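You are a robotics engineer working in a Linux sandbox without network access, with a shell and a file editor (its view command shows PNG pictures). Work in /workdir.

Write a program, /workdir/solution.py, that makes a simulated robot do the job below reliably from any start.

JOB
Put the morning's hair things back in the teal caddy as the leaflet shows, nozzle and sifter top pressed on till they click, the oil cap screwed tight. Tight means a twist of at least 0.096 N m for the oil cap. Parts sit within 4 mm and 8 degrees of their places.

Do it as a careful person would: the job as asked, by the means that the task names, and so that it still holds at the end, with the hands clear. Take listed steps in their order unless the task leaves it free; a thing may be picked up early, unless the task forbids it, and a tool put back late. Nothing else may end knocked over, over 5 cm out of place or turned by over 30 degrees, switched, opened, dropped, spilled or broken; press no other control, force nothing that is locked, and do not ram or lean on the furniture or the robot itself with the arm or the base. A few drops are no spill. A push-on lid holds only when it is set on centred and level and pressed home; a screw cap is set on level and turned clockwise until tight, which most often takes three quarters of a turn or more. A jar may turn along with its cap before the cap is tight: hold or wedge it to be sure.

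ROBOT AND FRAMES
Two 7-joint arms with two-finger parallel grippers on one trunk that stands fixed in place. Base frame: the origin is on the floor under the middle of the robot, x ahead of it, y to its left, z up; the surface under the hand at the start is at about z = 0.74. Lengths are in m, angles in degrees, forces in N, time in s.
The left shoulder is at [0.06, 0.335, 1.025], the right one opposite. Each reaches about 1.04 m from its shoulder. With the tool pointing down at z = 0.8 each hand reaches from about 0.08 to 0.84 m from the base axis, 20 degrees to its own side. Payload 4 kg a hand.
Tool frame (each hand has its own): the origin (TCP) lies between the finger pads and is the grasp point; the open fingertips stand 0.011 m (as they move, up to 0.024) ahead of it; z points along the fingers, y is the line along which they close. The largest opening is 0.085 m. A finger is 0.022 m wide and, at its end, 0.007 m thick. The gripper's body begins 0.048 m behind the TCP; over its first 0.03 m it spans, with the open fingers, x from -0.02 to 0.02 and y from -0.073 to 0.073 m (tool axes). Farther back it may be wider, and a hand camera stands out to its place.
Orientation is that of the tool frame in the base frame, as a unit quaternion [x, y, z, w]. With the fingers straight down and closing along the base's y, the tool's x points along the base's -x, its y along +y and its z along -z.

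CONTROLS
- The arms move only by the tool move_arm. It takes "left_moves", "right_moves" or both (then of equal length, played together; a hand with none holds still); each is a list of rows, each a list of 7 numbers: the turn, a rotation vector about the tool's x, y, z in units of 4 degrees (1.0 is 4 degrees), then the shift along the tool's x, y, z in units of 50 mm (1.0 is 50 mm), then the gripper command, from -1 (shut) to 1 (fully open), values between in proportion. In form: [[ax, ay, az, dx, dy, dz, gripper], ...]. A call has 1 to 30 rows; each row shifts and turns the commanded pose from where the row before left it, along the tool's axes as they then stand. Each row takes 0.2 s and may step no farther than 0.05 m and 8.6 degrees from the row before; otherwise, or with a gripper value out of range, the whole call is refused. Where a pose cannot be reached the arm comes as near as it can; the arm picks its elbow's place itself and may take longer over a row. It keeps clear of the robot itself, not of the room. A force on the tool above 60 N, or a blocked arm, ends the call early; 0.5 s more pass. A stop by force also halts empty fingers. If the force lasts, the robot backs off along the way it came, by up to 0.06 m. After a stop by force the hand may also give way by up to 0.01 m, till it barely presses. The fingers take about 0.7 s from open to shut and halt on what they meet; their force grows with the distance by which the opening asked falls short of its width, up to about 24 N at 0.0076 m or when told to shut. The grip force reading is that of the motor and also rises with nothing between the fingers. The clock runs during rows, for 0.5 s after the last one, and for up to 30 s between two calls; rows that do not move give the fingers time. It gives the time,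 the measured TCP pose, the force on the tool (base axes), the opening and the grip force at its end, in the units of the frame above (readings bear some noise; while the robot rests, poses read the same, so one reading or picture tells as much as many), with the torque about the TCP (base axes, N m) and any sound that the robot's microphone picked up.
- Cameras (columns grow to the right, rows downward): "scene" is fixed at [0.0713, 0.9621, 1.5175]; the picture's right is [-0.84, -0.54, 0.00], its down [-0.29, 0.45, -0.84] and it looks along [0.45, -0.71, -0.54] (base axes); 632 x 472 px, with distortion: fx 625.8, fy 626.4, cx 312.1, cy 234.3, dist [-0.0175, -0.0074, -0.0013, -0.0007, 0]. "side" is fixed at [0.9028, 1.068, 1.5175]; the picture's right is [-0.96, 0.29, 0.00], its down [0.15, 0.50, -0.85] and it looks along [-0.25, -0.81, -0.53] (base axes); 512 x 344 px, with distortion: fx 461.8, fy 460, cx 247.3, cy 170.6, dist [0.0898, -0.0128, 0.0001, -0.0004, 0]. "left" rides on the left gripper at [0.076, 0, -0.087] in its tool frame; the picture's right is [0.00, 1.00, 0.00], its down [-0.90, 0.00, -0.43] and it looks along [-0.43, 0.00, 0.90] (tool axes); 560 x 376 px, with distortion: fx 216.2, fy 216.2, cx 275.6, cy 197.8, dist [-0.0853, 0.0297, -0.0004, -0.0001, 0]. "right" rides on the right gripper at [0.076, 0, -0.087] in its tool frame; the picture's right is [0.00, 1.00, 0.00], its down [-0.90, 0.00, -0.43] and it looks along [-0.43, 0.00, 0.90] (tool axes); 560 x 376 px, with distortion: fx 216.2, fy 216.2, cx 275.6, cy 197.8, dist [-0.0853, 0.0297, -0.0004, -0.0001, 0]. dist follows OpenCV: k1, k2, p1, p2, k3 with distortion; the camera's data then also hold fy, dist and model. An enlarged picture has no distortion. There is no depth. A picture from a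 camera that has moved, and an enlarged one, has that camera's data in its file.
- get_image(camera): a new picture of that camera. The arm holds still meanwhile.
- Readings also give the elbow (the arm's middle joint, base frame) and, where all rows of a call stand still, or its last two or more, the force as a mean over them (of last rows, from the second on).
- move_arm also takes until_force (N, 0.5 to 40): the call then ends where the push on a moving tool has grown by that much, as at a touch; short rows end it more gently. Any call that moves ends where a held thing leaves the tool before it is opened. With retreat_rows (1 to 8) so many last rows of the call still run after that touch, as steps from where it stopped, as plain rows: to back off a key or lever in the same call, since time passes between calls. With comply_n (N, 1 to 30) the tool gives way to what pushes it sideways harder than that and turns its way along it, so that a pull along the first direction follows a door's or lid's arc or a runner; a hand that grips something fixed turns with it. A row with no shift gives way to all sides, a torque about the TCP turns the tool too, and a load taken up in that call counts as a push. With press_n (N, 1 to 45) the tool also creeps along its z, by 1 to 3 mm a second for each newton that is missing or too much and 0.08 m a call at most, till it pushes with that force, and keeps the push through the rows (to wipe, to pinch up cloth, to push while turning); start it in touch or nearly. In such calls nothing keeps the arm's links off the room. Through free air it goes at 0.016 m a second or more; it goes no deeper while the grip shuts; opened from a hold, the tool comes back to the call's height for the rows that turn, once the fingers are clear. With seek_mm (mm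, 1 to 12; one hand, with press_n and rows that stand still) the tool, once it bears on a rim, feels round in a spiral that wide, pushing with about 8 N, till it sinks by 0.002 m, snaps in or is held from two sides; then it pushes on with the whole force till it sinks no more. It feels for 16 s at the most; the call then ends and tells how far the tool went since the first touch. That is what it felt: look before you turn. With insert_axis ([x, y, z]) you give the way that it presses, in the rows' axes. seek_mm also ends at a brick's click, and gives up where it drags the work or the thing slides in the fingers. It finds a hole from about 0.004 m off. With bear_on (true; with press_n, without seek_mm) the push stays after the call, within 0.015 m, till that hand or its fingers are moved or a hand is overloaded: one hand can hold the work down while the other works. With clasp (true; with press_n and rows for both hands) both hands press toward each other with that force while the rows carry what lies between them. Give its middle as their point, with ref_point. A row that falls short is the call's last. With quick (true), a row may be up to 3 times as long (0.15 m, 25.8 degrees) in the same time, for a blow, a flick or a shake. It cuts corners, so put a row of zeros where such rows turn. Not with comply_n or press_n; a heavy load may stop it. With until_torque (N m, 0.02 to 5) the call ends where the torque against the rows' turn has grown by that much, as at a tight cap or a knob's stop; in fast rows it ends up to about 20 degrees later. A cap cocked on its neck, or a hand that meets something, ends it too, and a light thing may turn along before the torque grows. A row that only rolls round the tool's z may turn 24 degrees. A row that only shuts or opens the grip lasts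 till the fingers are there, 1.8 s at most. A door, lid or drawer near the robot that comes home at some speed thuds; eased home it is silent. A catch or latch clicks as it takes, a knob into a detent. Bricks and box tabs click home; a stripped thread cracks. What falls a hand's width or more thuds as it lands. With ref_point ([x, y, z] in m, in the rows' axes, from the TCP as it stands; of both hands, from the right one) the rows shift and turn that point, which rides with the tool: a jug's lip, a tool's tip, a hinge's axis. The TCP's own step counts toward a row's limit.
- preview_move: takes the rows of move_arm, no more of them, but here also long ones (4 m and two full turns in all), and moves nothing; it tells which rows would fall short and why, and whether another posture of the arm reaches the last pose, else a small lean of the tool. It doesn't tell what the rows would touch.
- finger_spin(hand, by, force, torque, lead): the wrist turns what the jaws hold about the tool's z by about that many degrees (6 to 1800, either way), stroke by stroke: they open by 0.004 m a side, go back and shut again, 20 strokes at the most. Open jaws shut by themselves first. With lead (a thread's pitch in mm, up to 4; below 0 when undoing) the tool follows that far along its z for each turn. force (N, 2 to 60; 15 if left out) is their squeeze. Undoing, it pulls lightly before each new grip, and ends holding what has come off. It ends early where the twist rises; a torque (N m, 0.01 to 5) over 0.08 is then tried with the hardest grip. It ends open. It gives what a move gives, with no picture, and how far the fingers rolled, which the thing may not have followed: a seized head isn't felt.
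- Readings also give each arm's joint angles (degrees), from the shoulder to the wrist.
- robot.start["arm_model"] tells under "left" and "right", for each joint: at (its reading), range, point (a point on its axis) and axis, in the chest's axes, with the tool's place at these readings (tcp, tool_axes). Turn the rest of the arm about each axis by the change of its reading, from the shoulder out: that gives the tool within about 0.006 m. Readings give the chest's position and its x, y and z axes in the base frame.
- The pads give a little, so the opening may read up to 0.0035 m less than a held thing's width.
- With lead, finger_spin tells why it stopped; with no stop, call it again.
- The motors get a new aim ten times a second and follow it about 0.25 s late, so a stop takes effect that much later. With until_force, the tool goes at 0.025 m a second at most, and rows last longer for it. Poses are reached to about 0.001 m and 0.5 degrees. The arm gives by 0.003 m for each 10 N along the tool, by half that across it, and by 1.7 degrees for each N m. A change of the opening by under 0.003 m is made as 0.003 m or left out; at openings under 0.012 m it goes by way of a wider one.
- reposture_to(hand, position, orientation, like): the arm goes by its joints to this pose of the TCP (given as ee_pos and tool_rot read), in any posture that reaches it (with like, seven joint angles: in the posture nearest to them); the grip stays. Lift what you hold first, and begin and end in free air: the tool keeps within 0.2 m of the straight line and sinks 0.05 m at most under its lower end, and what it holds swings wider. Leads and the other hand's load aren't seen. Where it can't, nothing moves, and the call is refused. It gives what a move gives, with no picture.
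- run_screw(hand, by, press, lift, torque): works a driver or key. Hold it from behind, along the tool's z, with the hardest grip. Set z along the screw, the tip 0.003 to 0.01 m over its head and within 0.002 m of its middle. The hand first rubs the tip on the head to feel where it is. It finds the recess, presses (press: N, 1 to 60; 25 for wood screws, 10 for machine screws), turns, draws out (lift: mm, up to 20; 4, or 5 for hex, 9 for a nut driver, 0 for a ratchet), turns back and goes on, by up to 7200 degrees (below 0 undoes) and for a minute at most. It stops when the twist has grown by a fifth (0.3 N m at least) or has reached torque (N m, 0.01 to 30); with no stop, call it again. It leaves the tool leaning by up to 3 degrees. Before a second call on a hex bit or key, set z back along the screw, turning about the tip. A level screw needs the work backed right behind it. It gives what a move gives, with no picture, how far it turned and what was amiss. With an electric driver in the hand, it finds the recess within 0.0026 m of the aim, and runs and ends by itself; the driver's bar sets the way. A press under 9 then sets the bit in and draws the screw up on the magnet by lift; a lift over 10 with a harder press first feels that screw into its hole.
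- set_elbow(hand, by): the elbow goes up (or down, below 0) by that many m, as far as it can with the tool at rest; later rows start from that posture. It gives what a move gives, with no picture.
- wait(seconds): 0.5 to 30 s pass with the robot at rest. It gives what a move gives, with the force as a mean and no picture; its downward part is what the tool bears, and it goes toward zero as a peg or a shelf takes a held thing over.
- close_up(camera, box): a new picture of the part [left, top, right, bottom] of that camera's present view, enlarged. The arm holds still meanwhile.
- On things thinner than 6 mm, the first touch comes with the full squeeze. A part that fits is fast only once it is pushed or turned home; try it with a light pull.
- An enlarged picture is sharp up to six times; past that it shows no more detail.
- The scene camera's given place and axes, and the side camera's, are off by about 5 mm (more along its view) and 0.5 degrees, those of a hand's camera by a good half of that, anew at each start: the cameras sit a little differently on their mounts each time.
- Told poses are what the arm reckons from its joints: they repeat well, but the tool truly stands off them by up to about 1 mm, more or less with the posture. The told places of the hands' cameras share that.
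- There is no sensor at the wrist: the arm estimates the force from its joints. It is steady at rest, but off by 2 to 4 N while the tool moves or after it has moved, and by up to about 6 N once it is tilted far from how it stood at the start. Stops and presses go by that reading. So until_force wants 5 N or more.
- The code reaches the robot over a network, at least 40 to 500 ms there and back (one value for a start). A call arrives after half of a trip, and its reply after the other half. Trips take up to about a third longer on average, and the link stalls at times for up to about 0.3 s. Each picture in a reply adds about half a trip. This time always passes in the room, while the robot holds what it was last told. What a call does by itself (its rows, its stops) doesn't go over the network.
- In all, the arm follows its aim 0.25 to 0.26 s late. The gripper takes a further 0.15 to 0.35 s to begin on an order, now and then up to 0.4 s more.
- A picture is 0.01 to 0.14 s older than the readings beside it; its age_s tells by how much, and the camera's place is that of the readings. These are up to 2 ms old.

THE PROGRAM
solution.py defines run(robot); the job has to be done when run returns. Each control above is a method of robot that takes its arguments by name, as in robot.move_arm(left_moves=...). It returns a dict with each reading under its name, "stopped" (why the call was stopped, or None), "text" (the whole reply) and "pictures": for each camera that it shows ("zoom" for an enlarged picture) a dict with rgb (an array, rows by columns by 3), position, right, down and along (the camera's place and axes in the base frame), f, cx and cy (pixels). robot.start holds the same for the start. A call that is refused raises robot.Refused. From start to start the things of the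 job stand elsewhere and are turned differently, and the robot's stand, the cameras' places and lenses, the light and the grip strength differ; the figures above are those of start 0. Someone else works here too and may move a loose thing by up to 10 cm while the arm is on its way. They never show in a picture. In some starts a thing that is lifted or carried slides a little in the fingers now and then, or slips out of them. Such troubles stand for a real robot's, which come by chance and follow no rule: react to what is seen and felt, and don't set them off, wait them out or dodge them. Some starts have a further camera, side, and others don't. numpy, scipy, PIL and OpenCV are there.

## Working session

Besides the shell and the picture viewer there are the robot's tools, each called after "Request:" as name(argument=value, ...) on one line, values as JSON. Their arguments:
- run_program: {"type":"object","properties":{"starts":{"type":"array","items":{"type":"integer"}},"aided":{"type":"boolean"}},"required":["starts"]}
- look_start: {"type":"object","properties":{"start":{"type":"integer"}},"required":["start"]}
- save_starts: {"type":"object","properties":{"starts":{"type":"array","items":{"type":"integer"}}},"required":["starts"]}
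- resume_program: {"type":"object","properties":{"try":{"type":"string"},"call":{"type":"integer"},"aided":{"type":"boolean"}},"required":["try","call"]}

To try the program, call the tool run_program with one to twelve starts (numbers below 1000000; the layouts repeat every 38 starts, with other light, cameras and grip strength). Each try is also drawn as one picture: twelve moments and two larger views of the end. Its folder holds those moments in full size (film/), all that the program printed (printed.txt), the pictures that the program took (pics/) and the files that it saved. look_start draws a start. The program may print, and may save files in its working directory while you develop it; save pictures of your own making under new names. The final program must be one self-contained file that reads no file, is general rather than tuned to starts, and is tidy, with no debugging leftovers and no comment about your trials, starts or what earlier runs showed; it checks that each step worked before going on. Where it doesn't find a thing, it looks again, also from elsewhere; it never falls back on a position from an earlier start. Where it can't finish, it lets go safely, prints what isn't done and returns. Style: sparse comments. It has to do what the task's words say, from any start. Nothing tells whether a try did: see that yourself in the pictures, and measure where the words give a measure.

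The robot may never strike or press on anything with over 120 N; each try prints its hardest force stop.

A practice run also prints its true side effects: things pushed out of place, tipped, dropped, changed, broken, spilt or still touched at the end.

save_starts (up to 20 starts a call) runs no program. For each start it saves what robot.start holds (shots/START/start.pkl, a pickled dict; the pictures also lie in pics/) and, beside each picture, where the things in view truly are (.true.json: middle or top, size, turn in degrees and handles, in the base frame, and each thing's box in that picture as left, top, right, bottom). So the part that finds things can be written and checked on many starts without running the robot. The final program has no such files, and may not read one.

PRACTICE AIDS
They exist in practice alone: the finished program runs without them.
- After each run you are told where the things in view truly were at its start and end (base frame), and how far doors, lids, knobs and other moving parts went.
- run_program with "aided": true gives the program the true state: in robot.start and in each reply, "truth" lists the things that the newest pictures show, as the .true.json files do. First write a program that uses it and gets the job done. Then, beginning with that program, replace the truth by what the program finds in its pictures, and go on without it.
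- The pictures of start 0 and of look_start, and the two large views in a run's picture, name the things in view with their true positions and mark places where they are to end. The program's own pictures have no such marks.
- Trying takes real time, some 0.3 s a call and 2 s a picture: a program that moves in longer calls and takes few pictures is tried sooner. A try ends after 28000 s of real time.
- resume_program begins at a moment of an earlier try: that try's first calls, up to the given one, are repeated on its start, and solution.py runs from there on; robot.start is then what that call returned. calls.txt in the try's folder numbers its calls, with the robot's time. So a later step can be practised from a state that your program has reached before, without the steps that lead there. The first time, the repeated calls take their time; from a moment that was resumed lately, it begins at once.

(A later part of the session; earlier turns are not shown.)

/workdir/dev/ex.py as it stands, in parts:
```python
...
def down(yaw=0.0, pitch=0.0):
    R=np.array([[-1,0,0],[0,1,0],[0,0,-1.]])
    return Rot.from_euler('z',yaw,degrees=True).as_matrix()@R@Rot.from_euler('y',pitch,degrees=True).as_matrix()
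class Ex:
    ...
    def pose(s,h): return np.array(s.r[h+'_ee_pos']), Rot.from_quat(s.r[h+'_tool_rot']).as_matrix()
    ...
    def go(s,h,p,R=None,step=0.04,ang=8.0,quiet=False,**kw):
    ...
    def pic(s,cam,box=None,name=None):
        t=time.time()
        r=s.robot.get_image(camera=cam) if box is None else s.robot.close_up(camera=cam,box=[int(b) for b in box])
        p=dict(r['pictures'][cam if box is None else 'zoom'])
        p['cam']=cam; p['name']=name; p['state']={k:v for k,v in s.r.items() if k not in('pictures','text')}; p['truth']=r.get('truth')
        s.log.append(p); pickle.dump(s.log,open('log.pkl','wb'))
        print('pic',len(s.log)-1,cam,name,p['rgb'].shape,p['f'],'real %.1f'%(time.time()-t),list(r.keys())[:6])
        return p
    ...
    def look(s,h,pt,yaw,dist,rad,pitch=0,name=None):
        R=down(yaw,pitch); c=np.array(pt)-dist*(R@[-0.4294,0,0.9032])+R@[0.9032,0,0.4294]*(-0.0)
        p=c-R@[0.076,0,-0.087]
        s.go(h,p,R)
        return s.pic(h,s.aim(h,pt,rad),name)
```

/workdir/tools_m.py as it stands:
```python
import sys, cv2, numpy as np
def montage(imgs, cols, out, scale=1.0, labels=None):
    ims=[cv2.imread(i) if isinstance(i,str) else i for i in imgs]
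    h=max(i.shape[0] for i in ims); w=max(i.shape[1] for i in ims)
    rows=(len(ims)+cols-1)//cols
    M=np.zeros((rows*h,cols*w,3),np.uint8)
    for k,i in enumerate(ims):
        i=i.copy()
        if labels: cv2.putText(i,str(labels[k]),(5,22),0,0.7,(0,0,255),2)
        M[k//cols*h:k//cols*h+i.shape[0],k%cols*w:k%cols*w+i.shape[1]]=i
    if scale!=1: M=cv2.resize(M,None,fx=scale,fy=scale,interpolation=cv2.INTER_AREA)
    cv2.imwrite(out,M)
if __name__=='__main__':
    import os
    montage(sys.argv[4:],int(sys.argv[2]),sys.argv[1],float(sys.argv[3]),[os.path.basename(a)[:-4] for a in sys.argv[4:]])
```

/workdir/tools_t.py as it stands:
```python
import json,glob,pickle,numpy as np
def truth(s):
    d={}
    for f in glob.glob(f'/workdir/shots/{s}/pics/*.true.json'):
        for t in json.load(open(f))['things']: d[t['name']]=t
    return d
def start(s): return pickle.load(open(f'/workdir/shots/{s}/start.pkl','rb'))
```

```bash
cd /workdir; head -c 4500 runs/004_start0/printed.txt | cut -c1-900; ls runs/004_start0 runs/004_start0/pics; cat runs/004_start0/pics/00[34]*.json; python3 tools_m.py tmp/a.png 3 1 $(ls runs/004_start0/pics/*.png | tail -n +5 | head -9)
```

```text
/workdir/runs/004_start0 2
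left go [0.55 0.1  1.  ] err mm [0.3 0.1 0. ] deg [0.11 0.11 0.11] q [11.6, 36.5, -26.0, 67.3, 15.4, 79.6, 144.0] F [-0.7, 0.8, -0.4] stop None t 1.0 real 0.9 []
time_s: 1.0
left_ee_pos: [0.5503, 0.1001, 1.0]
left_tool_rot: [-0.001, 1.0, 0.001, -0.001]
left_force: [-0.7, 0.8, -0.4]
left_wrist_torque: [-0.19, 0.02, 0.01]
left_opening: 0.0853
left_gripper_force: 0.0
left_joint angles: [11.6, 36.5, -26.0, 67.3, 15.4, 79.6, 144.0]
left_elbow: [0.304, 0.2861, 1.3648]
right_ee_pos: [0.4716, -0.2705, 1.0923]
right_tool_rot: [0.0, 1.0, 0.0, 0.001]
right_force: [0.2, -0.4, 0.4]
right_wrist_torque: [-0.23, 0.17, -0.02]
right_opening: 0.0853
right_gripper_force: 0.2
right_joint angles: [-35.7, 29.3, -73.3, 80.0, 28.0, 90.7, 145.1]
right_elbow: [0.2169, -0.455, 1.3949]
left joints allow a turn about the tool's z of: [50.0, -360.0]
chest position: [-0.0, 0.0, 1.0246]
chest axes: [[1.0, 0.0, 0.0], [0.0, 1.0, 0.0], [0.0, 0.0, 1.0]]
{'stopped': None, 'text': 'left hand would fall short: row 1, 2 (row 1: joint 6, 7 at its end (1 is at the shoulder); short by 0.001 m and 14.0 degrees; another posture of the arm reaches the last pose)', 'left hand would fall short': 'row 1, 2 (row 1: joint 6, 7 at its end (1 is at the shoulder); short by 0.001 m and 14.0 degrees; another posture of the arm reaches the last pose)', 'truth': [{'name': 'hair care caddy', 'centre': [0.627, 0.087, 0.774], 'size': [0.24, 0.14, 0.069], 'yaw': 102.0, 'tilt': 0, 'foot_top_z': [0.74, 0.809]}, {'name': 'coconut oil bottle', 'centre': [0.769, 0.115, 0.794], 'size': [0.04, 0.04, 0.108], 'yaw': 74.0, 'tilt': 0, 'foot_top_z': [0.74, 0.848]}, {'name': 'powder shaker', 'centre': [0.601, -0.155, 0.798], 'size': [0.042, 0.042, 0.117], 'yaw': 78.0, 'tilt': 0, 'foot_top_z': [0.74, 0.857]}, {'name': 'hair band jar', 'centre': [0.74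, -0.357, 0.769], 'size': 
{'stopped': None, 'text': 'every row is in reach', 'every row is in reach': '', 'truth': [{'name': 'hair care caddy', 'centre': [0.627, 0.087, 0.774], 'size': [0.24, 0.14, 0.069], 'yaw': 102.0, 'tilt': 0, 'foot_top_z': [0.74, 0.809]}, {'name': 'coconut oil bottle', 'centre': [0.769, 0.115, 0.794], 'size': [0.04, 0.04, 0.108], 'yaw': 74.0, 'tilt': 0, 'foot_top_z': [0.74, 0.848]}, {'name': 'powder shaker', 'centre': [0.601, -0.155, 0.798], 'size': [0.042, 0.042, 0.117], 'yaw': 78.0, 'tilt': 0, 'foot_top_z': [0.74, 0.857]}, {'name': 'hair band jar', 'centre': [0.74, -0.357, 0.769], 'size': [0.054, 0.054, 0.058], 'yaw': 13.0, 'tilt': 0, 'foot_top_z': [0.74, 0.798]}, {'name': 'small hairbrush', 'centre': [0.7, -0.231, 0.752], 'size': [0.046, 0.025, 0.17], 'yaw': -85.0, 'tilt': 90, 'foot_top_z': [0.74, 0.765]}, {'name': 'wide-tooth comb', 'centre': [0.691, 0.378, 0.759], 'size': [0.04, 0.006, 
pic 0 left None (376, 560, 3) 216.2 real 1.2 ['stopped', 'text', 'taken', 'truth', 'pictures']
left go [0.5871 0.087  0.9319] err mm [ 0.2 -1.   0.9] deg 
runs/004_start0:
calls.txt
film
film.png
log.pkl
pics
printed.txt
solution.py

runs/004_start0/pics:
000_left.json
000_left.png
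000_right.json
000_right.png
000_scene.json
000_scene.png
000_side.json
000_side.png
004_left.json
004_left.png
006_zoom.json
006_zoom.png
008_zoom.json
008_zoom.png
011_zoom.json
011_zoom.png
013_zoom.json
013_zoom.png
016_zoom.json
016_zoom.png
018_zoom.json
018_zoom.png
021_zoom.json
021_zoom.png
022_left.json
022_left.png
023_scene.json
023_scene.png
{"position": [0.4739, 0.0999, 1.0872], "right": [-0.0, 1.0, -0.0002], "down": [0.9033, 0.0001, 0.429], "along": [0.429, -0.0001, -0.9033], "f": 216.2, "cx": 275.6, "cy": 197.8, "fy": 216.2, "dist": [-0.0853, 0.0297, -0.0004, -0.0001, 0], "model": "radial", "age_s": 0.035}
```

View /workdir/tmp/a.png

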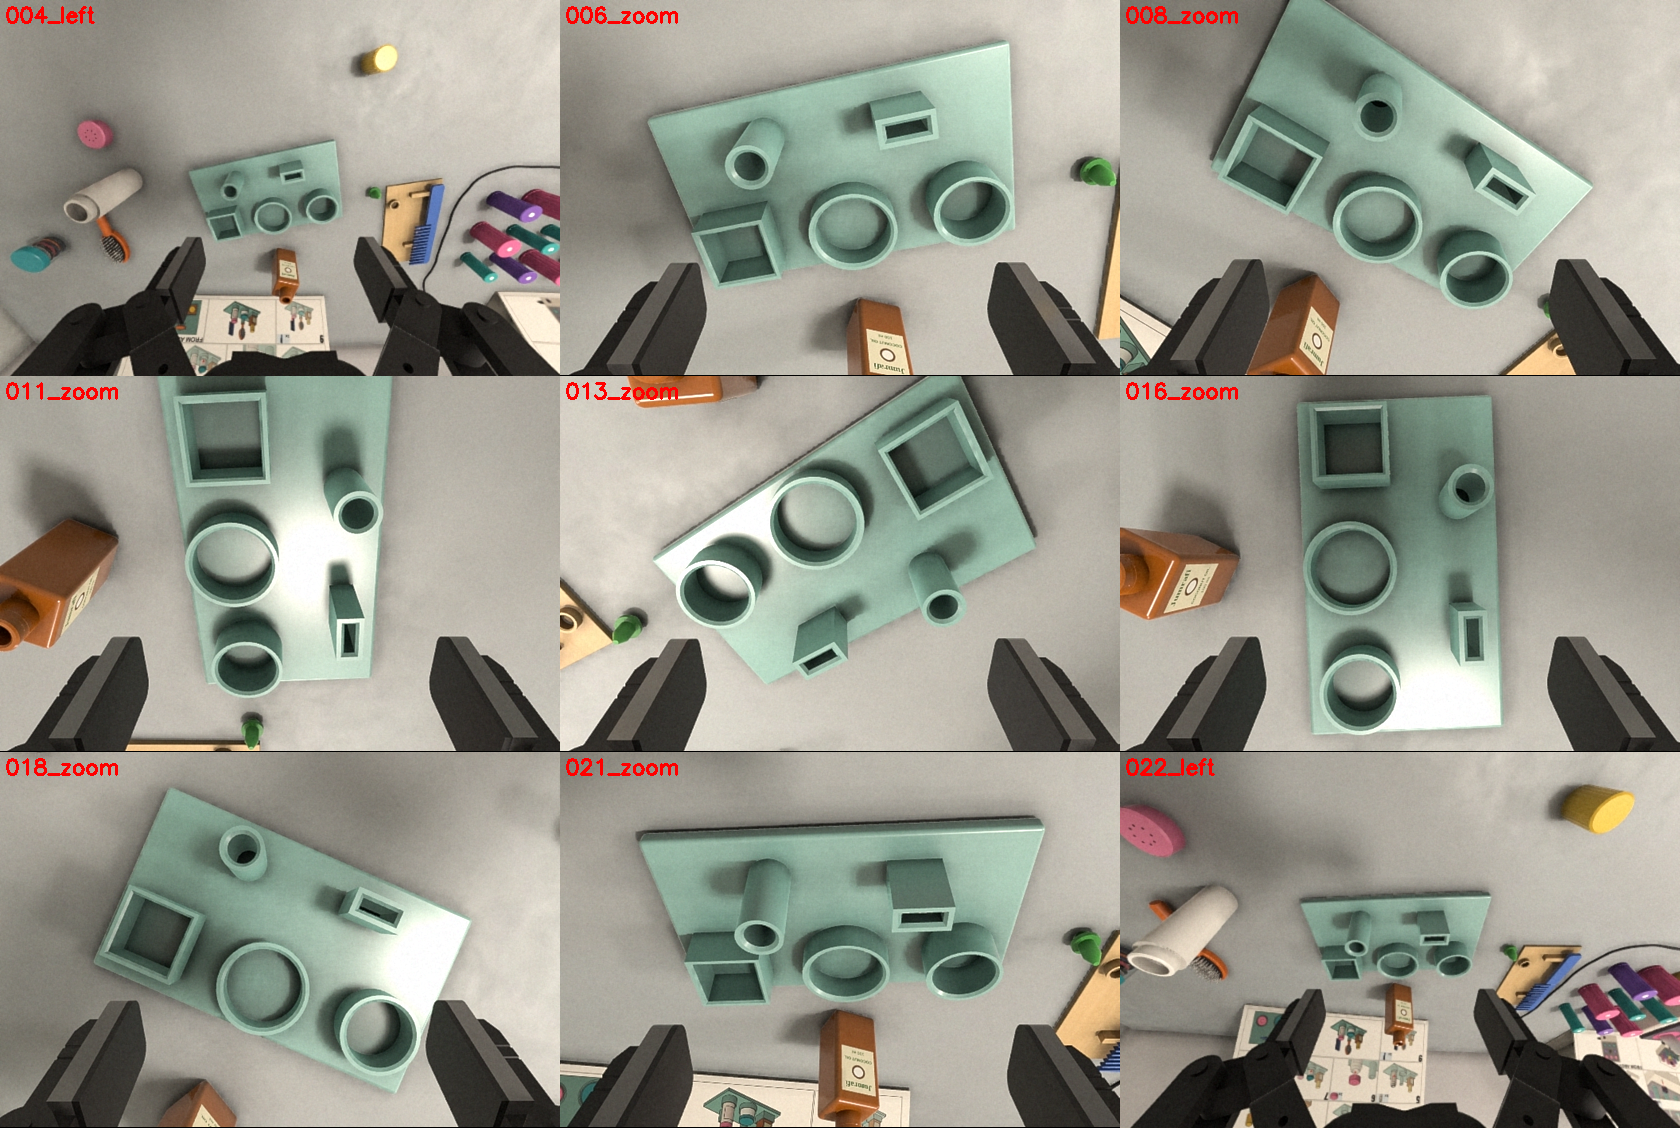

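```bash
cd /workdir; cat > solution.py <<'EOF'
import sys,os; sys.path.insert(0,'/workdir/dev')
from ex import *
def run(robot):
    e=Ex(robot)
    e.go('left',[0.62,0.04,0.97],down(0,-30))
    e.pic('left')
    for b in ([130,60,290,170],[270,60,430,170],[130,150,290,260],[270,150,430,260]): e.pic('left',b)
    e.go('left',[0.55,0.15,1.0],down(0))
    for pt,name,rad in (([0.769,0.115,0.80],'bottle',0.065),([0.623,0.27,0.754],'nozzle',0.022),([0.427,0.232,0.762],'cap',0.035),([0.691,0.378,0.759],'comb',0.1)):
        e.look('left',pt,0,0.26 if name=='bottle' else 0.2,rad,pitch=-25,name=name)
        e.look('left',pt,70,0.26 if name=='bottle' else 0.2,rad,pitch=0 if name in('bottle','nozzle','cap') else 20,name=name)
        e.go('left',e.pose('left')[0]+[0,0,0.07])
    e.go('left',[0.45,0.3,1.0],down(0))
    for pt,name,rad in (([0.601,-0.155,0.80],'shaker',0.07),([0.522,-0.184,0.75],'sifter',0.03),([0.74,-0.357,0.769],'jar',0.045),([0.7,-0.231,0.752],'brush',0.09)):
        e.look('right',pt,0,0.28 if name!='jar' else 0.2,rad,pitch=-25,name=name)
        e.look('right',pt,80,0.28 if name!='jar' else 0.2,rad,pitch=0,name=name)
        e.go('right',e.pose('right')[0]+[0,0,0.07])
EOF
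```

```text
(no output)
```

Request:
run_program(starts=[0])

```text
start 0: the program ran to its end; ended at 63 s after 48 calls; force stops 0; side effects: none; picture: runs/005_start0/film.png
truly, at the start (base frame, m): hair care caddy middle [0.627, 0.087, 0.774], turned 102.0 degrees; coconut oil bottle middle [0.769, 0.115, 0.794], turned 74.0 degrees; powder shaker middle [0.601, -0.155, 0.798], turned 78.0 degrees; hair band jar middle [0.74, -0.357, 0.769], turned 13.0 degrees; small hairbrush middle [0.7, -0.231, 0.752], turned -85.0 degrees; wide-tooth comb middle [0.691, 0.378, 0.759], turned -81.0 degrees; dripper nozzle middle [0.623, 0.27, 0.754], turned 124.0 degrees; oil cap middle [0.427, 0.232, 0.762], turned 159.0 degrees; sifter top middle [0.522, -0.184, 0.75], turned 13.0 degrees; wooden rest middle [0.694, 0.355, 0.748], turned -81.0 degrees; medium heated roller middle [0.638, 0.51, 0.771], turned 90.0 degrees
truly, at the end (base frame, m): hair care caddy middle [0.627, 0.087, 0.774], turned 102.0 degrees; coconut oil bottle middle [0.769, 0.115, 0.794], turned 74.0 degrees; powder shaker middle [0.601, -0.155, 0.798], turned 78.0 degrees; hair band jar middle [0.74, -0.357, 0.769], turned 13.0 degrees; small hairbrush middle [0.7, -0.231, 0.752], turned -85.0 degrees; wide-tooth comb middle [0.691, 0.378, 0.759], turned -81.0 degrees; dripper nozzle middle [0.623, 0.27, 0.754], turned 124.0 degrees; oil cap middle [0.427, 0.232, 0.762], turned 159.0 degrees; sifter top middle [0.522, -0.184, 0.75], turned 13.0 degrees; wooden rest middle [0.694, 0.355, 0.748], turned -81.0 degrees; medium heated roller middle [0.638, 0.51, 0.771], turned 90.0 degrees; large heated roller middle [0.708, 0.51, 0.771], turned 90.0 degrees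; large heated roller middle [0.638, 0.58, 0.771], turned 90.0 degrees; heater lead middle [0.731, 0.475, 0.743]; caddy leaflet middle [0.978, -0.001, 0.873], turned -90.0 degrees; lead connector middle [0.576, 0.644, 0.748], turned 0.0 degrees
c 15 right sifter (375, 560, 3) 1749.4 real 0.9 ['stopped', 'text', '8.09 times; it has an f, cx and cy of its own', 'pictures']
right go [ 0.5143 -0.2276  0.9159] err mm [-8.8  4.3 -3.9] deg [ 1.5  -1.43 -6.83] q [-21.5, 85.6, -120.0, 96.5, 82.6, 117.4, 175.3] F [0.9, -1.6, -0.5] stop None t 50.9 real 2.8 []
pic 16 right sifter (375, 560, 3) 1719.1 real 1.7 ['stopped', 'text', '7.95 times; it has an f, cx and cy of its own', 'pictures']
right go [ 0.5055 -0.2233  0.982 ] err mm [ -2.    1.3 -35.2] deg [-0.13 -0.38 -0.42] q [-21.5, 80.7, -120.3, 93.9, 78.9, 117.4, 175.2] F [1.1, -2.0, -1.2] stop None t 52.1 real 1.1 []
right go [ 0.6915 -0.357   0.8497] err mm [-139.1  128.7   67.8] deg [-11.83  14.22  53.9 ] q [-27.9, 76.6, -108.1, 94.1, 80.5, 100.2, 166.0] F [1.1, -2.7, 0.6] stop stopped in row 5 (right hand): the arm was blocked (forearm on something outside); the commanded pose is now the measured one t 54.4 real 1.9 []
pic 17 right jar (375, 560, 3) 944.5 real 0.9 ['stopped', 'text', '4.37 times; it has an f, cx and cy of its own', 'pictures']
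right go [ 0.7383 -0.3667  0.8626] err mm [-157.5  115.7   45.4] deg [  4.77  -5.33 -21.04] q [-24.8, 86.0, -118.4, 88.2, 90.7, 112.5, 175.5] F [1.6, -2.7, 0.5] stop None t 56.2 real 1.7 []
pic 18 right jar (375, 560, 3) 886.1 real 1.4 ['stopped', 'text', '4.10 times; it has an f, cx and cy of its own', 'pictures']
right go [ 0.5808 -0.251   0.978 ] err mm [ -2.3   1.2 -23.4] deg [-0.11 -0.2  -0.53] q [-22.7, 82.8, -123.1, 84.6, 89.7, 117.5, 175.3] F [0.7, -2.6, -0.5] stop None t 57.6 real 1.2 []
right go [ 0.5898 -0.231   0.8837] err mm [-4.8  2.7 21.5] deg [-4.15  5.2  19.25] q [-29.6, 77.4, -105.9, 101.6, 91.7, 94.0, 127.0] F [1.0, -0.7, 1.5] stop stopped in row 7 (right hand): the arm was blocked (forearm on something outside); the commanded pose is now the measured one t 59.6 real 1.5 []
pic 19 right brush (375, 560, 3) 600.0 real 0.9 ['stopped', 'text', '2.78 times; it has an f, cx and cy of its own', 'pictures']
right go [ 0.6923 -0.2746  0.9179] err mm [-53.1  18.7  -5.6] deg [  6.58  -7.66 -29.93] q [-25.0, 81.7, -111.3, 78.6, 90.8, 103.7, 175.7] F [0.9, -3.0, -0.5] stop None t 61.5 real 1.6 []
pic 20 right brush (375, 560, 3) 557.1 real 1.5 ['stopped', 'text', '2.58 times; it has an f, cx and cy of its own', 'pictures']
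right go [ 0.6392 -0.2559  0.9823] err mm [ -0.5  -1.3 -59.9] deg [-0.18 -0.09 -0.38] q [-25.2, 80.0, -110.6, 78.0, 89.3, 103.4, 175.4] F [0.6, -2.7, -0.8] stop None t 62.5 real 0.8 []
```

```bash
cd /workdir; grep -v '^pic' runs/005_start0/printed.txt | cut -c1-220; python3 tools_m.py tmp/a.png 3 1 $(ls runs/005_start0/pics/*.png | tail -n +5 | head -9);  python3 tools_m.py tmp/b.png 3 1 $(ls runs/005_start0/pics/*.png | tail -n +14 | head -12)
```

```text
left go [0.62 0.04 0.97] err mm [0.1 1.  0.8] deg [0.   0.34 0.  ] q [25.6, 32.7, -15.6, 85.3, 38.3, 44.5, 119.4] F [-0.9, 2.0, -1.0] stop None t 2.4 real 2.7 []
left go [0.55 0.15 1.  ] err mm [-0.1 -1.1 -1.5] deg [ 0.   -0.23  0.  ] q [4.8, 33.9, -27.7, 72.5, 15.5, 77.1, 148.1] F [-0.5, 0.1, -0.2] stop None t 5.9 real 2.5 []
left go [0.6742 0.115  0.9189] err mm [-0.4  0.   0.6] deg [ 0.02  0.04 -0.11] q [14.4, 39.0, -16.3, 81.9, 31.9, 41.3, 134.2] F [0.3, 0.7, -0.1] stop None t 7.4 real 2.4 []
left go [0.7568 0.0815 0.9478] err mm [-17.2   6.9  -6.7] deg [  2.85  -4.88 -13.83] q [21.0, 71.4, -9.6, 2.4, 13.5, 102.3, 103.4] F [-0.1, 0.8, 1.3] stop None t 10.3 real 3.0 []
left go [0.7396 0.0884 1.0111] err mm [ -2.3   1.  -58.6] deg [-0.05 -0.15 -0.01] q [21.1, 71.0, -9.5, 1.1, 13.5, 103.7, 103.7] F [-0.3, 1.3, -0.3] stop None t 11.8 real 1.6 []
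left go [0.5745 0.27   0.8347] err mm [-0.1 -0.5 -0.2] deg [-0.2   0.04 -0.16] q [3.6, 32.2, -6.9, 116.1, 45.9, 9.9, 127.6] F [-0.4, 2.4, 1.2] stop None t 15.1 real 3.8 []
left go [0.6196 0.2607 0.8476] err mm [ 0.4 -0.4  0.3] deg [ 0.29 -0.22  0.37] q [2.6, 45.3, -8.3, 76.8, 7.3, 58.3, 97.3] F [0.1, 1.0, 0.6] stop None t 18.1 real 2.4 []
left go [0.62   0.2603 0.9179] err mm [0.4 1.  0.7] deg [ 0.07 -0.09 -0.07] q [2.1, 40.7, -9.3, 71.6, 6.9, 67.9, 98.0] F [-1.2, 1.2, -1.5] stop None t 19.6 real 1.0 []
left go [0.3785 0.232  0.8427] err mm [-1.1  0.4  0.8] deg [-0.22  0.18 -0.05] q [-25.4, 50.6, -84.5, 145.2, 93.8, 67.0, 56.5] F [-0.5, 0.1, 0.8] stop None t 24.6 real 4.4 []
left go [0.4236 0.2227 0.8556] err mm [ 0.8 -0.8 -0.2] deg [0.25 0.04 0.05] q [-29.3, 54.0, -79.1, 113.3, 58.9, 68.3, 35.7] F [-1.0, 0.6, 1.2] stop None t 27.5 real 2.2 []
left go [0.4244 0.2219 0.9254] err mm [-1.1  0.5  0.2] deg [-0.12 -0.22 -0.25] q [-32.8, 48.6, -86.6, 108.0, 50.8, 75.8, 41.4] F [-0.7, 1.5, 0.9] stop None t 28.8 real 0.9 []
left go [0.6425 0.378  0.8397] err mm [ 0.3  0.1 -1.4] deg [ 0.16  0.29 -0.2 ] q [-46.3, 69.4, -81.4, 101.3, 92.5, 63.8, 121.7] F [-0.5, 1.4, 0.1] stop None t 31.5 real 2.4 []
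left go [0.6988 0.3994 0.8504] err mm [-0.7 -0.7  0.4] deg [-0.32  0.06  0.33] q [-26.9, 78.8, -79.5, 31.8, 55.4, 99.0, 103.1] F [-1.0, 2.1, 1.1] stop None t 34.5 real 2.6 []
left go [0.6981 0.3987 0.9208] err mm [-0.2  0.2  0.1] deg [0. 0. 0.] q [-23.3, 73.9, -78.5, 22.7, 53.4, 106.8, 105.6] F [-0.9, 0.5, 0.4] stop None t 35.8 real 1.1 []
left go [0.45 0.3  1.  ] err mm [-0.4  0.3 -1.1] deg [ 0.34 -0.46  0.  ] q [-43.1, 55.5, -103.6, 98.1, 54.3, 96.5, 118.7] F [-0.7, 0.1, 0.4] stop None t 38.6 real 2.7 []
right go [ 0.4908 -0.155   0.9317] err mm [-0.   0.   0.5] deg [ 0.02  0.18 -0.11] q [-4.9, 23.1, -45.9, 115.7, 54.1, 38.9, 103.3] F [0.1, 0.0, -0.5] stop None t 40.3 real 2.2 []
right go [ 0.5933 -0.1986  0.9659] err mm [-21.5   9.7  -7.6] deg [  3.62  -4.32 -16.43] q [-15.2, 81.2, -121.1, 81.3, 88.9, 117.4, 175.4] F [1.3, -1.9, -0.3] stop None t 43.7 real 3.3 []
right go [ 0.5718 -0.1889  1.0283] err mm [ -1.8   1.2 -46.5] deg [ 0.07 -0.49 -0.68] q [-14.9, 78.4, -121.5, 79.7, 87.4, 117.9, 175.0] F [0.0, -1.9, -0.9] stop None t 44.8 real 0.8 []
right go [ 0.4118 -0.184   0.8817] err mm [-0.9 -1.7  0.5] deg [-0.16 -0.07  0.2 ] q [-21.9, 47.5, -86.7, 133.5, 84.4, 68.0, 66.9] F [1.5, -2.2, -0.5] stop None t 47.4 real 2.4 []
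right go [ 0.5143 -0.2276  0.9159] err mm [-8.8  4.3 -3.9] deg [ 1.5  -1.43 -6.83] q [-21.5, 85.6, -120.0, 96.5, 82.6, 117.4, 175.3] F [0.9, -1.6, -0.5] stop None t 50.9 real 2.8 []
right go [ 0.5055 -0.2233  0.982 ] err mm [ -2.    1.3 -35.2] deg [-0.13 -0.38 -0.42] q [-21.5, 80.7, -120.3, 93.9, 78.9, 117.4, 175.2] F [1.1, -2.0, -1.2] stop None t 52.1 real 1.1 []
right go [ 0.6915 -0.357   0.8497] err mm [-139.1  128.7   67.8] deg [-11.83  14.22  53.9 ] q [-27.9, 76.6, -108.1, 94.1, 80.5, 100.2, 166.0] F [1.1, -2.7, 0.6] stop stopped in row 5 (right hand): the arm was blocked (fo
right go [ 0.7383 -0.3667  0.8626] err mm [-157.5  115.7   45.4] deg [  4.77  -5.33 -21.04] q [-24.8, 86.0, -118.4, 88.2, 90.7, 112.5, 175.5] F [1.6, -2.7, 0.5] stop None t 56.2 real 1.7 []
right go [ 0.5808 -0.251   0.978 ] err mm [ -2.3   1.2 -23.4] deg [-0.11 -0.2  -0.53] q [-22.7, 82.8, -123.1, 84.6, 89.7, 117.5, 175.3] F [0.7, -2.6, -0.5] stop None t 57.6 real 1.2 []
right go [ 0.5898 -0.231   0.8837] err mm [-4.8  2.7 21.5] deg [-4.15  5.2  19.25] q [-29.6, 77.4, -105.9, 101.6, 91.7, 94.0, 127.0] F [1.0, -0.7, 1.5] stop stopped in row 7 (right hand): the arm was blocked (forearm on 
right go [ 0.6923 -0.2746  0.9179] err mm [-53.1  18.7  -5.6] deg [  6.58  -7.66 -29.93] q [-25.0, 81.7, -111.3, 78.6, 90.8, 103.7, 175.7] F [0.9, -3.0, -0.5] stop None t 61.5 real 1.6 []
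right go [ 0.6392 -0.2559  0.9823] err mm [ -0.5  -1.3 -59.9] deg [-0.18 -0.09 -0.38] q [-25.2, 80.0, -110.6, 78.0, 89.3, 103.4, 175.4] F [0.6, -2.7, -0.8] stop None t 62.5 real 0.8 []
```

View /workdir/tmp/a.png

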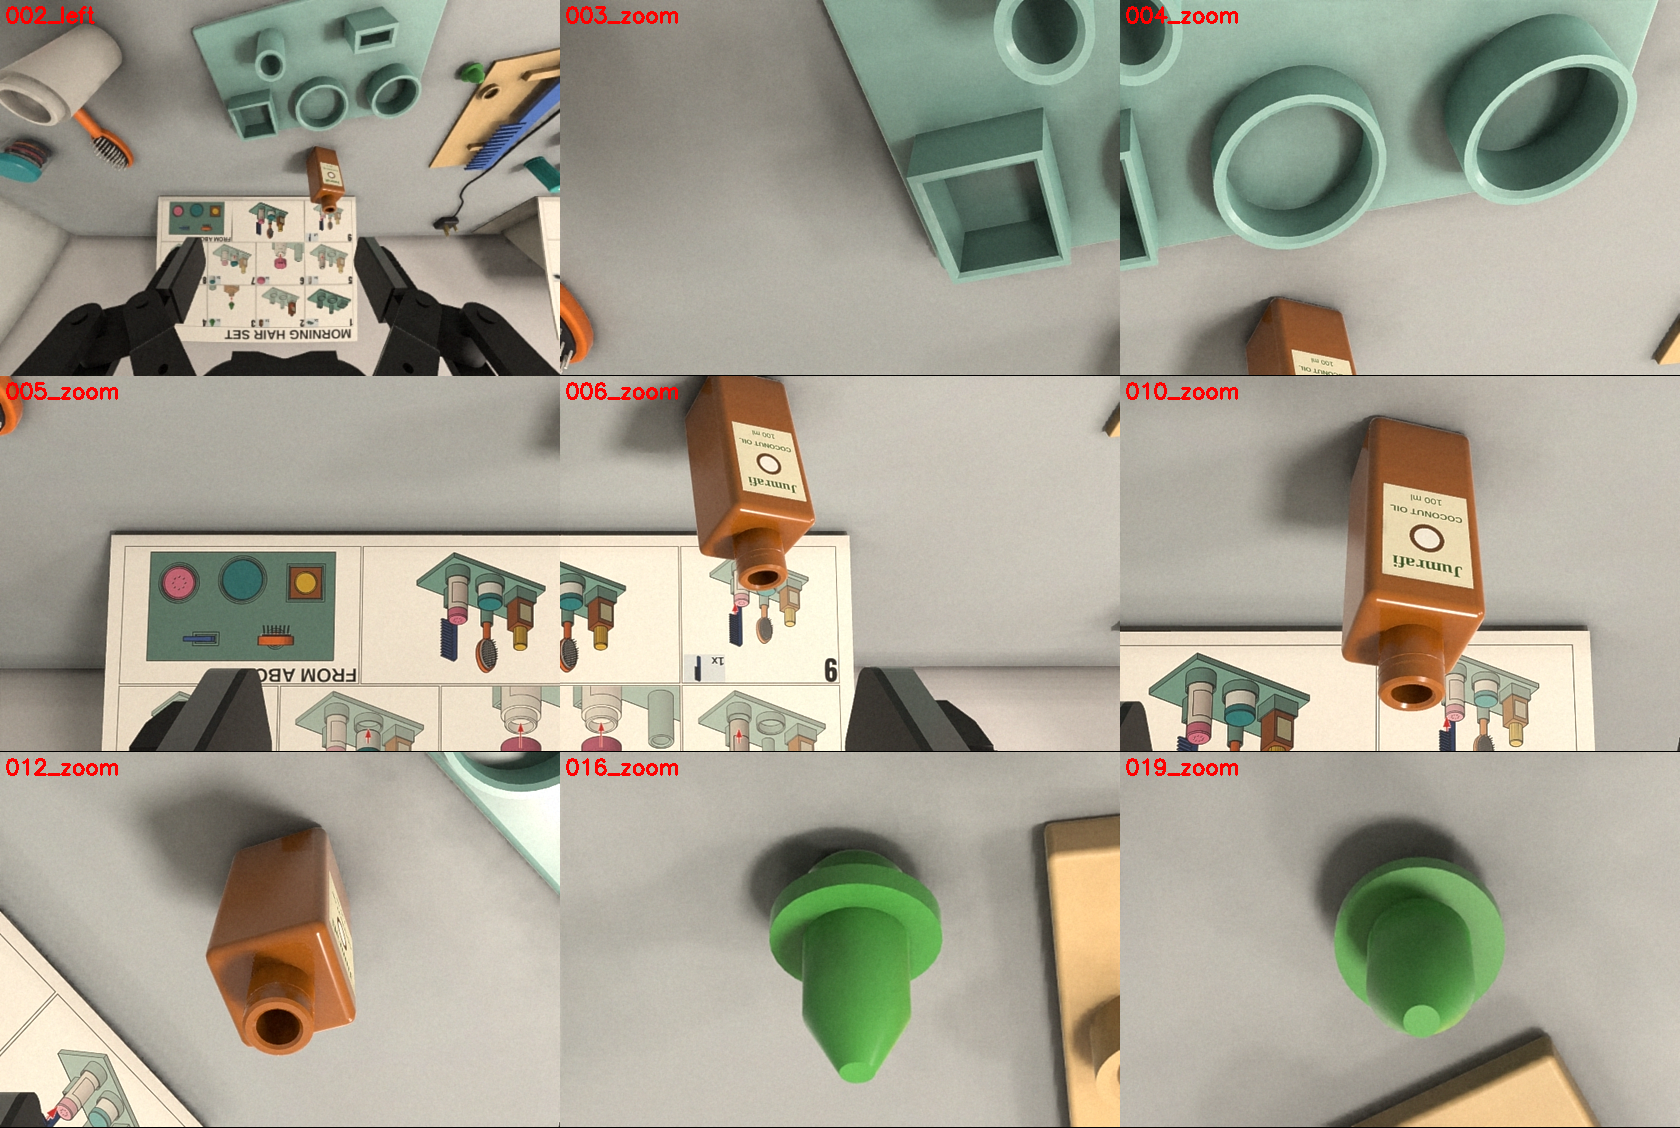

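View /workdir/tmp/b.png

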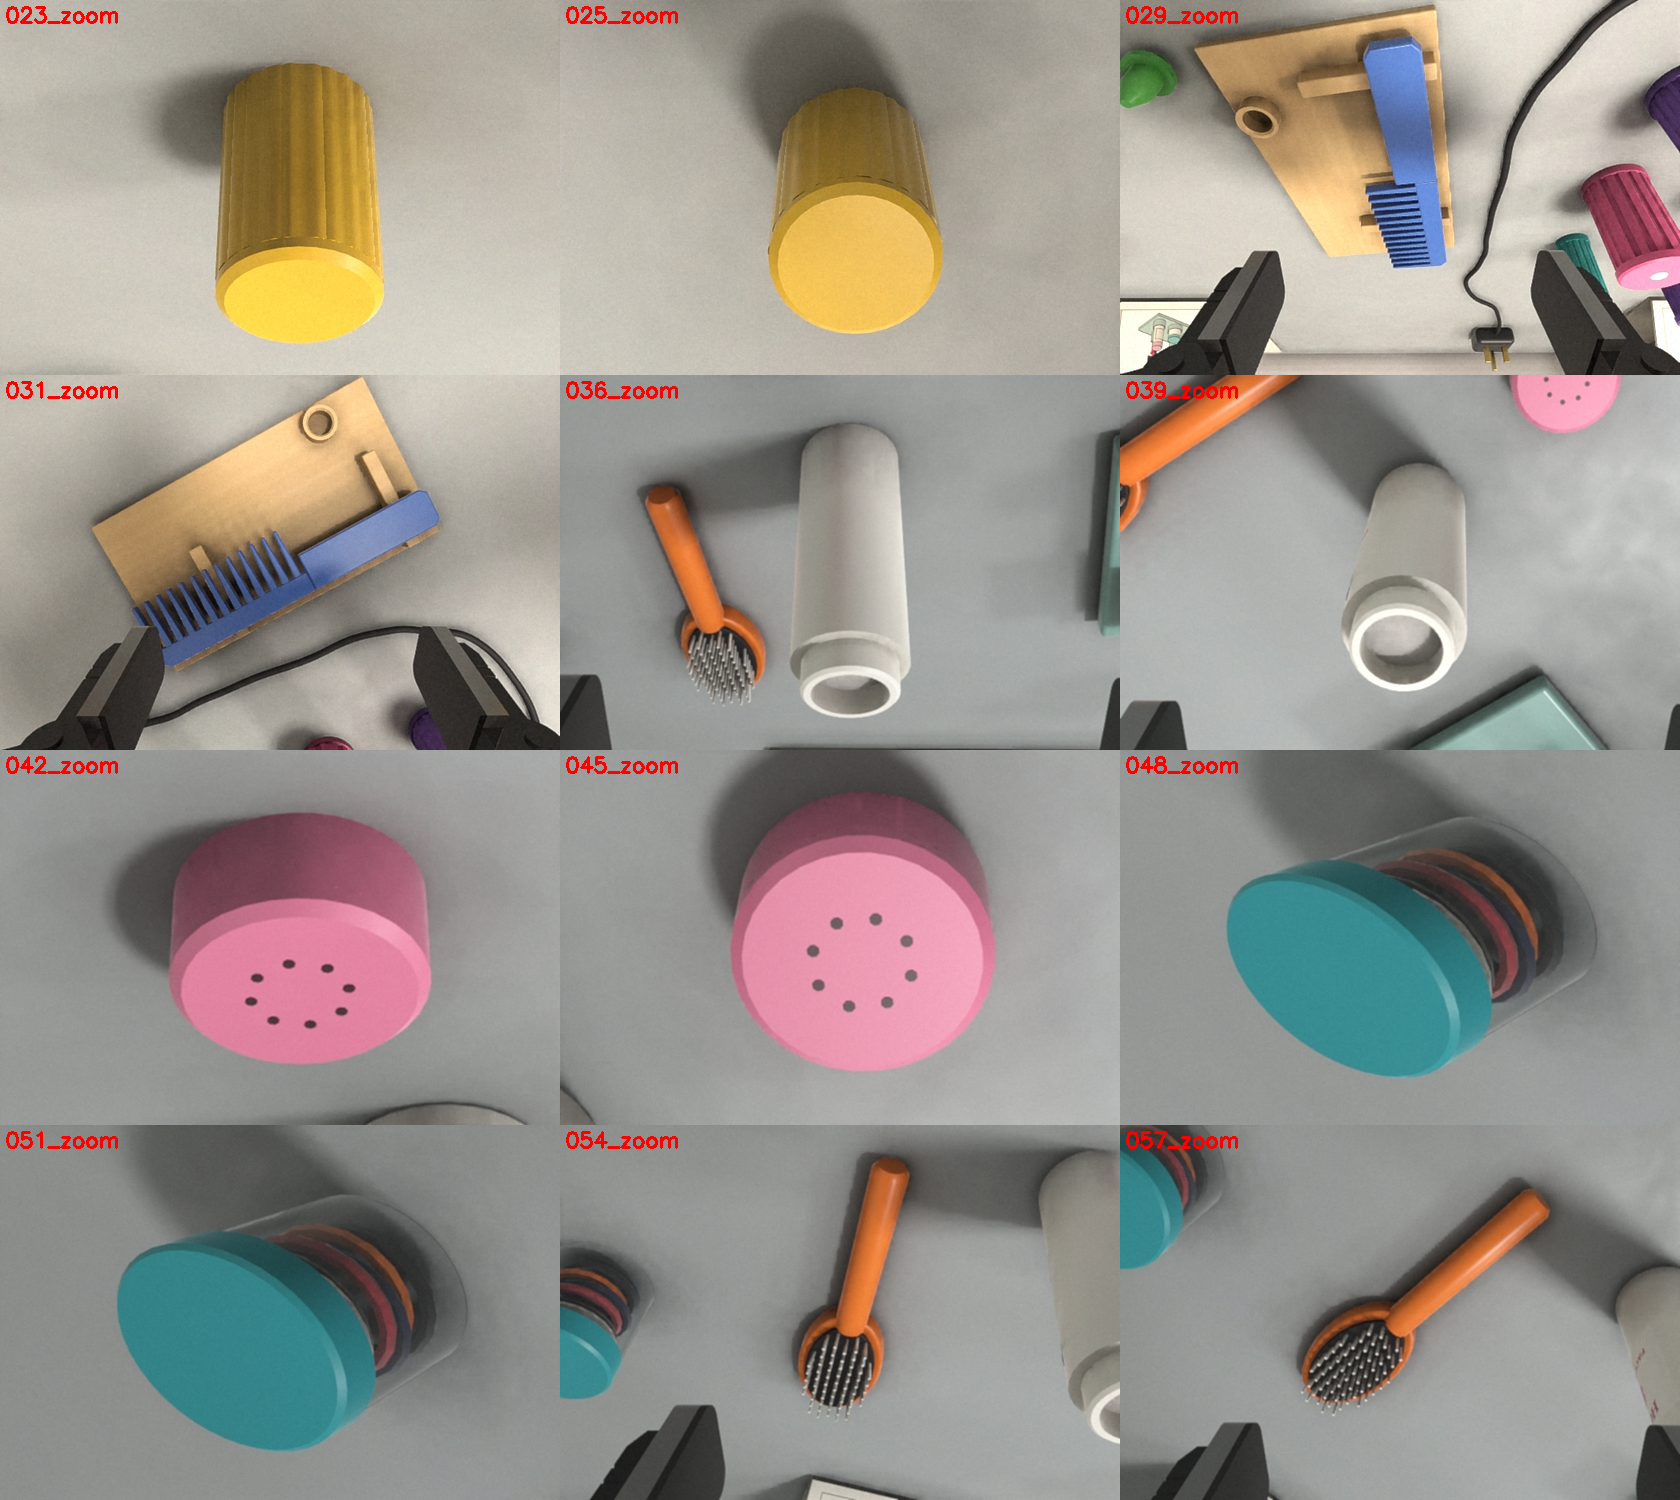

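```bash
cd /workdir; python3 - <<'EOF'
from tools_t import *
import numpy as np
S={'L':np.array([0.06,0.33,1.025]),'R':np.array([0.06,-0.33,1.025])}
def need(p):
    best=[]
    for k,s in S.items():
        d=np.array(p)-s; h=np.hypot(d[0],d[1])
        for t in np.arange(0,60,1.):
            w=np.hypot(h-0.3095*np.sin(np.radians(t)),d[2]+0.3095*np.cos(np.radians(t)))
            if w<0.728: break
        best.append((t,k))
    t,k=min(best); return f'{k}{t:2.0f}'
print('   picks: bot noz cap sha sif jar | places: bottle nozzle cap capup shaker sifter jar brushup combup   leaflet')
for s in range(38):
    T=truth(s); c=T['hair care caddy']; a=np.radians(c['yaw']); R=np.array([[np.cos(a),-np.sin(a)],[np.sin(a),np.cos(a)]])
    W=lambda x,y,z:[*(np.array(c['centre'][:2])+R@[x,y]),z]
    P=lambda n,z:[*T[n]['centre'][:2],z]
    print(f'{s:2d}',need(P('coconut oil bottle',.81)),need(P('dripper nozzle',.76)),need(P('oil cap',.77)),need(P('powder shaker',.83)),need(P('sifter top',.76)),need(P('hair band jar',.79)),'|',
     need(W(-.075,-.035,.87)),need(W(-.075,-.035,.89)),need(W(-.075,-.035,.88)),need(W(-.075,-.035,.93)),need(W(.075,-.035,.89)),need(W(.075,-.035,.91)),need(W(0,-.035,.85)),need(W(-.045,.035,.96)),need(W(.045,.035,.97)), c['centre'][:2],c['yaw'],T.get('caddy leaflet',{}).get('centre'), T.get('caddy leaflet',{}).get('yaw'))
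EOF
```

```text
   picks: bot noz cap sha sif jar | places: bottle nozzle cap capup shaker sifter jar brushup combup   leaflet
 0 L 4 L 0 L 0 R 0 L 0 R 0 | L 0 L 0 L 0 L 0 L 0 L 0 L 0 L 0 L 0 [0.627, 0.087] 102.0 None None
 1 L 0 L 0 L 0 L 0 R 0 L 0 | L 0 L 0 L 0 L 0 L 0 L 0 L 0 L 0 L 0 [0.371, 0.223] -165.0 [0.871, 0.157, 0.873] -89.0
 2 L 0 L 0 L 0 R 0 L 0 L 0 | L 0 L 0 L 0 L 0 L 0 L 0 L 0 L 0 L 0 [0.623, 0.164] -10.0 None None
 3 L 0 L 0 L 0 L 0 L 0 R 0 | L 0 L 0 L 0 L 0 L 0 L 0 L 0 L 0 L 0 [0.561, 0.075] 103.0 [0.854, 0.084, 0.873] -88.0
 4 L 0 L 0 L 6 L12 L 0 R 0 | L 0 L 0 L 0 L 0 L 0 L 0 L 0 L 3 R 7 [0.673, 0.02] -90.0 None None
 5 L 2 L 0 L 0 L 0 R 0 L 0 | R 0 R 0 R 0 R 0 R14 R15 R 0 R 4 R18 [0.732, -0.053] -3.0 None None
 6 L 0 L 0 L 0 L 0 R 0 L 0 | L 0 L 0 L 0 L 0 R 7 R 8 L 0 L 0 L 4 [0.661, 0.04] -10.0 None None
 7 L 0 L 0 L 0 R 0 R 1 L 0 | L 0 L 0 L 0 L 0 R 0 R 0 L 0 R 0 R 0 [0.611, -0.098] -97.0 [0.913, -0.043, 0.873] -87.0
 8 L 0 L 0 L 0 R 0 L 0 L 0 | L 0 L 0 L 0 L 0 R 0 R 0 L 0 L 6 R 3 [0.671, -0.028] -90.0 None None
 9 L 0 L 0 L 0 R 0 R 0 L 0 | L 0 L 0 L 0 L 0 R 2 R 3 L 0 L 0 L 7 [0.659, 0.014] -21.0 None None
10 L 0 L 0 L 0 R 0 L 0 L 0 | L 0 L 0 L 0 L 0 L 0 L 0 L 0 L 0 L 0 [0.598, 0.023] -29.0 None None
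11 L 0 L 0 L 0 L 0 R 0 L 0 | L 0 L 0 L 0 L 0 L 0 L 0 L 0 L 0 L 1 [0.698, 0.246] -91.0 None None
12 L 0 L 0 L 0 L 0 R 0 R 0 | L 0 L 0 L 0 L 0 L 0 L 0 L 0 L 0 L 0 [0.496, 0.036] 130.0 None None
13 L 0 L 0 L 0 R 0 R 0 R 0 | L 0 L 0 L 0 L 0 L 0 L 0 L 0 L 0 L 0 [0.485, -0.092] 42.0 None None
14 R 0 L 0 L 0 R 0 L 0 L 0 | L 0 L 0 L 0 L 0 L 0 L 0 L 0 L 0 L 0 [0.583, 0.029] -92.0 None None
15 L 4 L 0 L 0 R 0 L 0 R 9 | L 0 L 0 L 0 L 0 L 0 L 0 L 0 L 0 L 0 [0.559, 0.012] 6.0 None None
16 L 0 L 0 L 0 L 5 L 0 R 0 | L 0 L 0 L 0 L 0 L 0 L 0 L 0 L 0 L 0 [0.629, 0.111] -94.0 None None
17 L 0 L 0 L 0 L 0 L 0 R 0 | L 0 L 0 L 0 L 0 L 0 L 0 L 0 L 0 L 0 [0.538, 0.156] -56.0 None None
18 L 0 L 0 R12 L10 R 0 L 0 | R 0 R 0 R 0 R 0 L 0 L 0 R 0 R 0 L 0 [0.66, -0.047] 97.0 None None
19 L 0 L 0 L 0 R 0 L 0 R 0 | R 5 R 6 R 5 R 8 L 0 L 0 L 0 R 0 L 0 [0.653, -0.025] 146.0 None None
20 R16 L 0 L 0 L 0 L 0 L 0 | L 0 L 0 L 0 L 0 R 0 R 0 L 0 R 8 R 0 [0.679, -0.07] -98.0 None None
21 L 0 L 0 L 0 R 0 L 0 R 0 | L 0 L 0 L 0 L 0 L 0 L 0 L 0 L 0 L 0 [0.56, 0.102] -83.0 None None
22 L 0 L 0 L 0 R 0 R 8 L 0 | L 0 L 0 L 0 L 0 L 0 L 0 L 0 L 0 R 3 [0.644, 0.032] -88.0 [0.92, 0.065, 0.873] -90.0
23 L 0 L 0 L 0 R 0 L 0 R 0 | L 0 L 0 L 0 L 0 L 0 L 0 L 0 L 0 L 0 [0.5, -0.004] 1.0 [0.877, -0.03, 0.873] -90.0
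24 L 0 L 0 L 0 L 0 L 0 L 0 | L14 L15 L14 L17 L 5 L 6 L 8 L 5 L 0 [0.747, 0.107] 94.0 None None
25 L 0 L 0 L 0 R 0 L 0 L14 | L 0 L 0 L 0 L 0 L 0 L 0 L 0 L 0 L 0 [0.624, 0.071] -77.0 None None
26 L 2 L 0 L 0 L 0 L 0 R 0 | L 0 L 0 L 0 L 0 L 0 L 0 L 0 L 0 L 0 [0.497, -0.064] -101.0 [0.878, 0.13, 0.873] -91.0
27 L 0 L 0 L 0 R 0 L 0 L 0 | L 0 L 0 L 0 L 0 L 0 L 0 L 0 L 0 L 0 [0.508, 0.059] -105.0 [0.873, 0.008, 0.873] -90.0
28 L 0 L 0 L 0 L15 R 0 L 0 | L 0 L 0 L 0 L 0 L 0 L 0 L 0 L 5 R 0 [0.66, -0.018] -97.0 None None
29 L 0 L 0 L10 L 0 R 3 L 0 | L 0 L 0 L 0 L 0 L 0 L 0 L 0 L 0 L 0 [0.444, 0.005] 164.0 None None
30 L 0 L 0 L 0 R 0 R 0 L 0 | L 0 L 0 L 0 L 0 L 0 L 0 L 0 L 0 L 0 [0.498, 0.135] -166.0 None None
31 L 0 L 0 L 0 L 0 L 0 L 0 | L 0 L 0 L 0 L 0 L 0 L 0 L 0 L 0 L 0 [0.437, 0.137] 89.0 None None
32 L 0 L 0 L 0 L 0 L 0 L 0 | L 0 L 0 L 0 L 0 L 0 L 0 L 0 L 0 L 0 [0.573, 0.07] -90.0 None None
33 L 0 L 0 L 0 L 0 L 0 R 0 | L 0 L 0 L 0 L 0 L 0 L 0 L 0 L 0 L 0 [0.567, 0.033] -89.0 [0.843, 0.025, 0.873] -92.0
34 L 0 L 2 L 0 R 0 L 0 R 4 | L 0 L 0 L 0 L 1 L 0 L 0 L 0 L14 R 8 [0.711, 0.026] -122.0 None None
35 L 0 L 0 L 7 R 0 L 9 L 0 | L 0 L 0 L 0 L 0 L 0 L 0 L 0 L 0 L 0 [0.636, 0.14] -89.0 None None
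36 L 0 L 0 L 0 R 0 L 0 R 0 | L 1 L 2 L 2 L 4 L 0 L 0 L 0 R 8 L 0 [0.659, 0.021] -170.0 None None
37 L 0 L 0 L 0 L 0 L 0 L 0 | L 0 L 0 L 0 L 0 L 0 L 0 L 0 L 0 L 0 [0.525, 0.073] 6.0 None None
```

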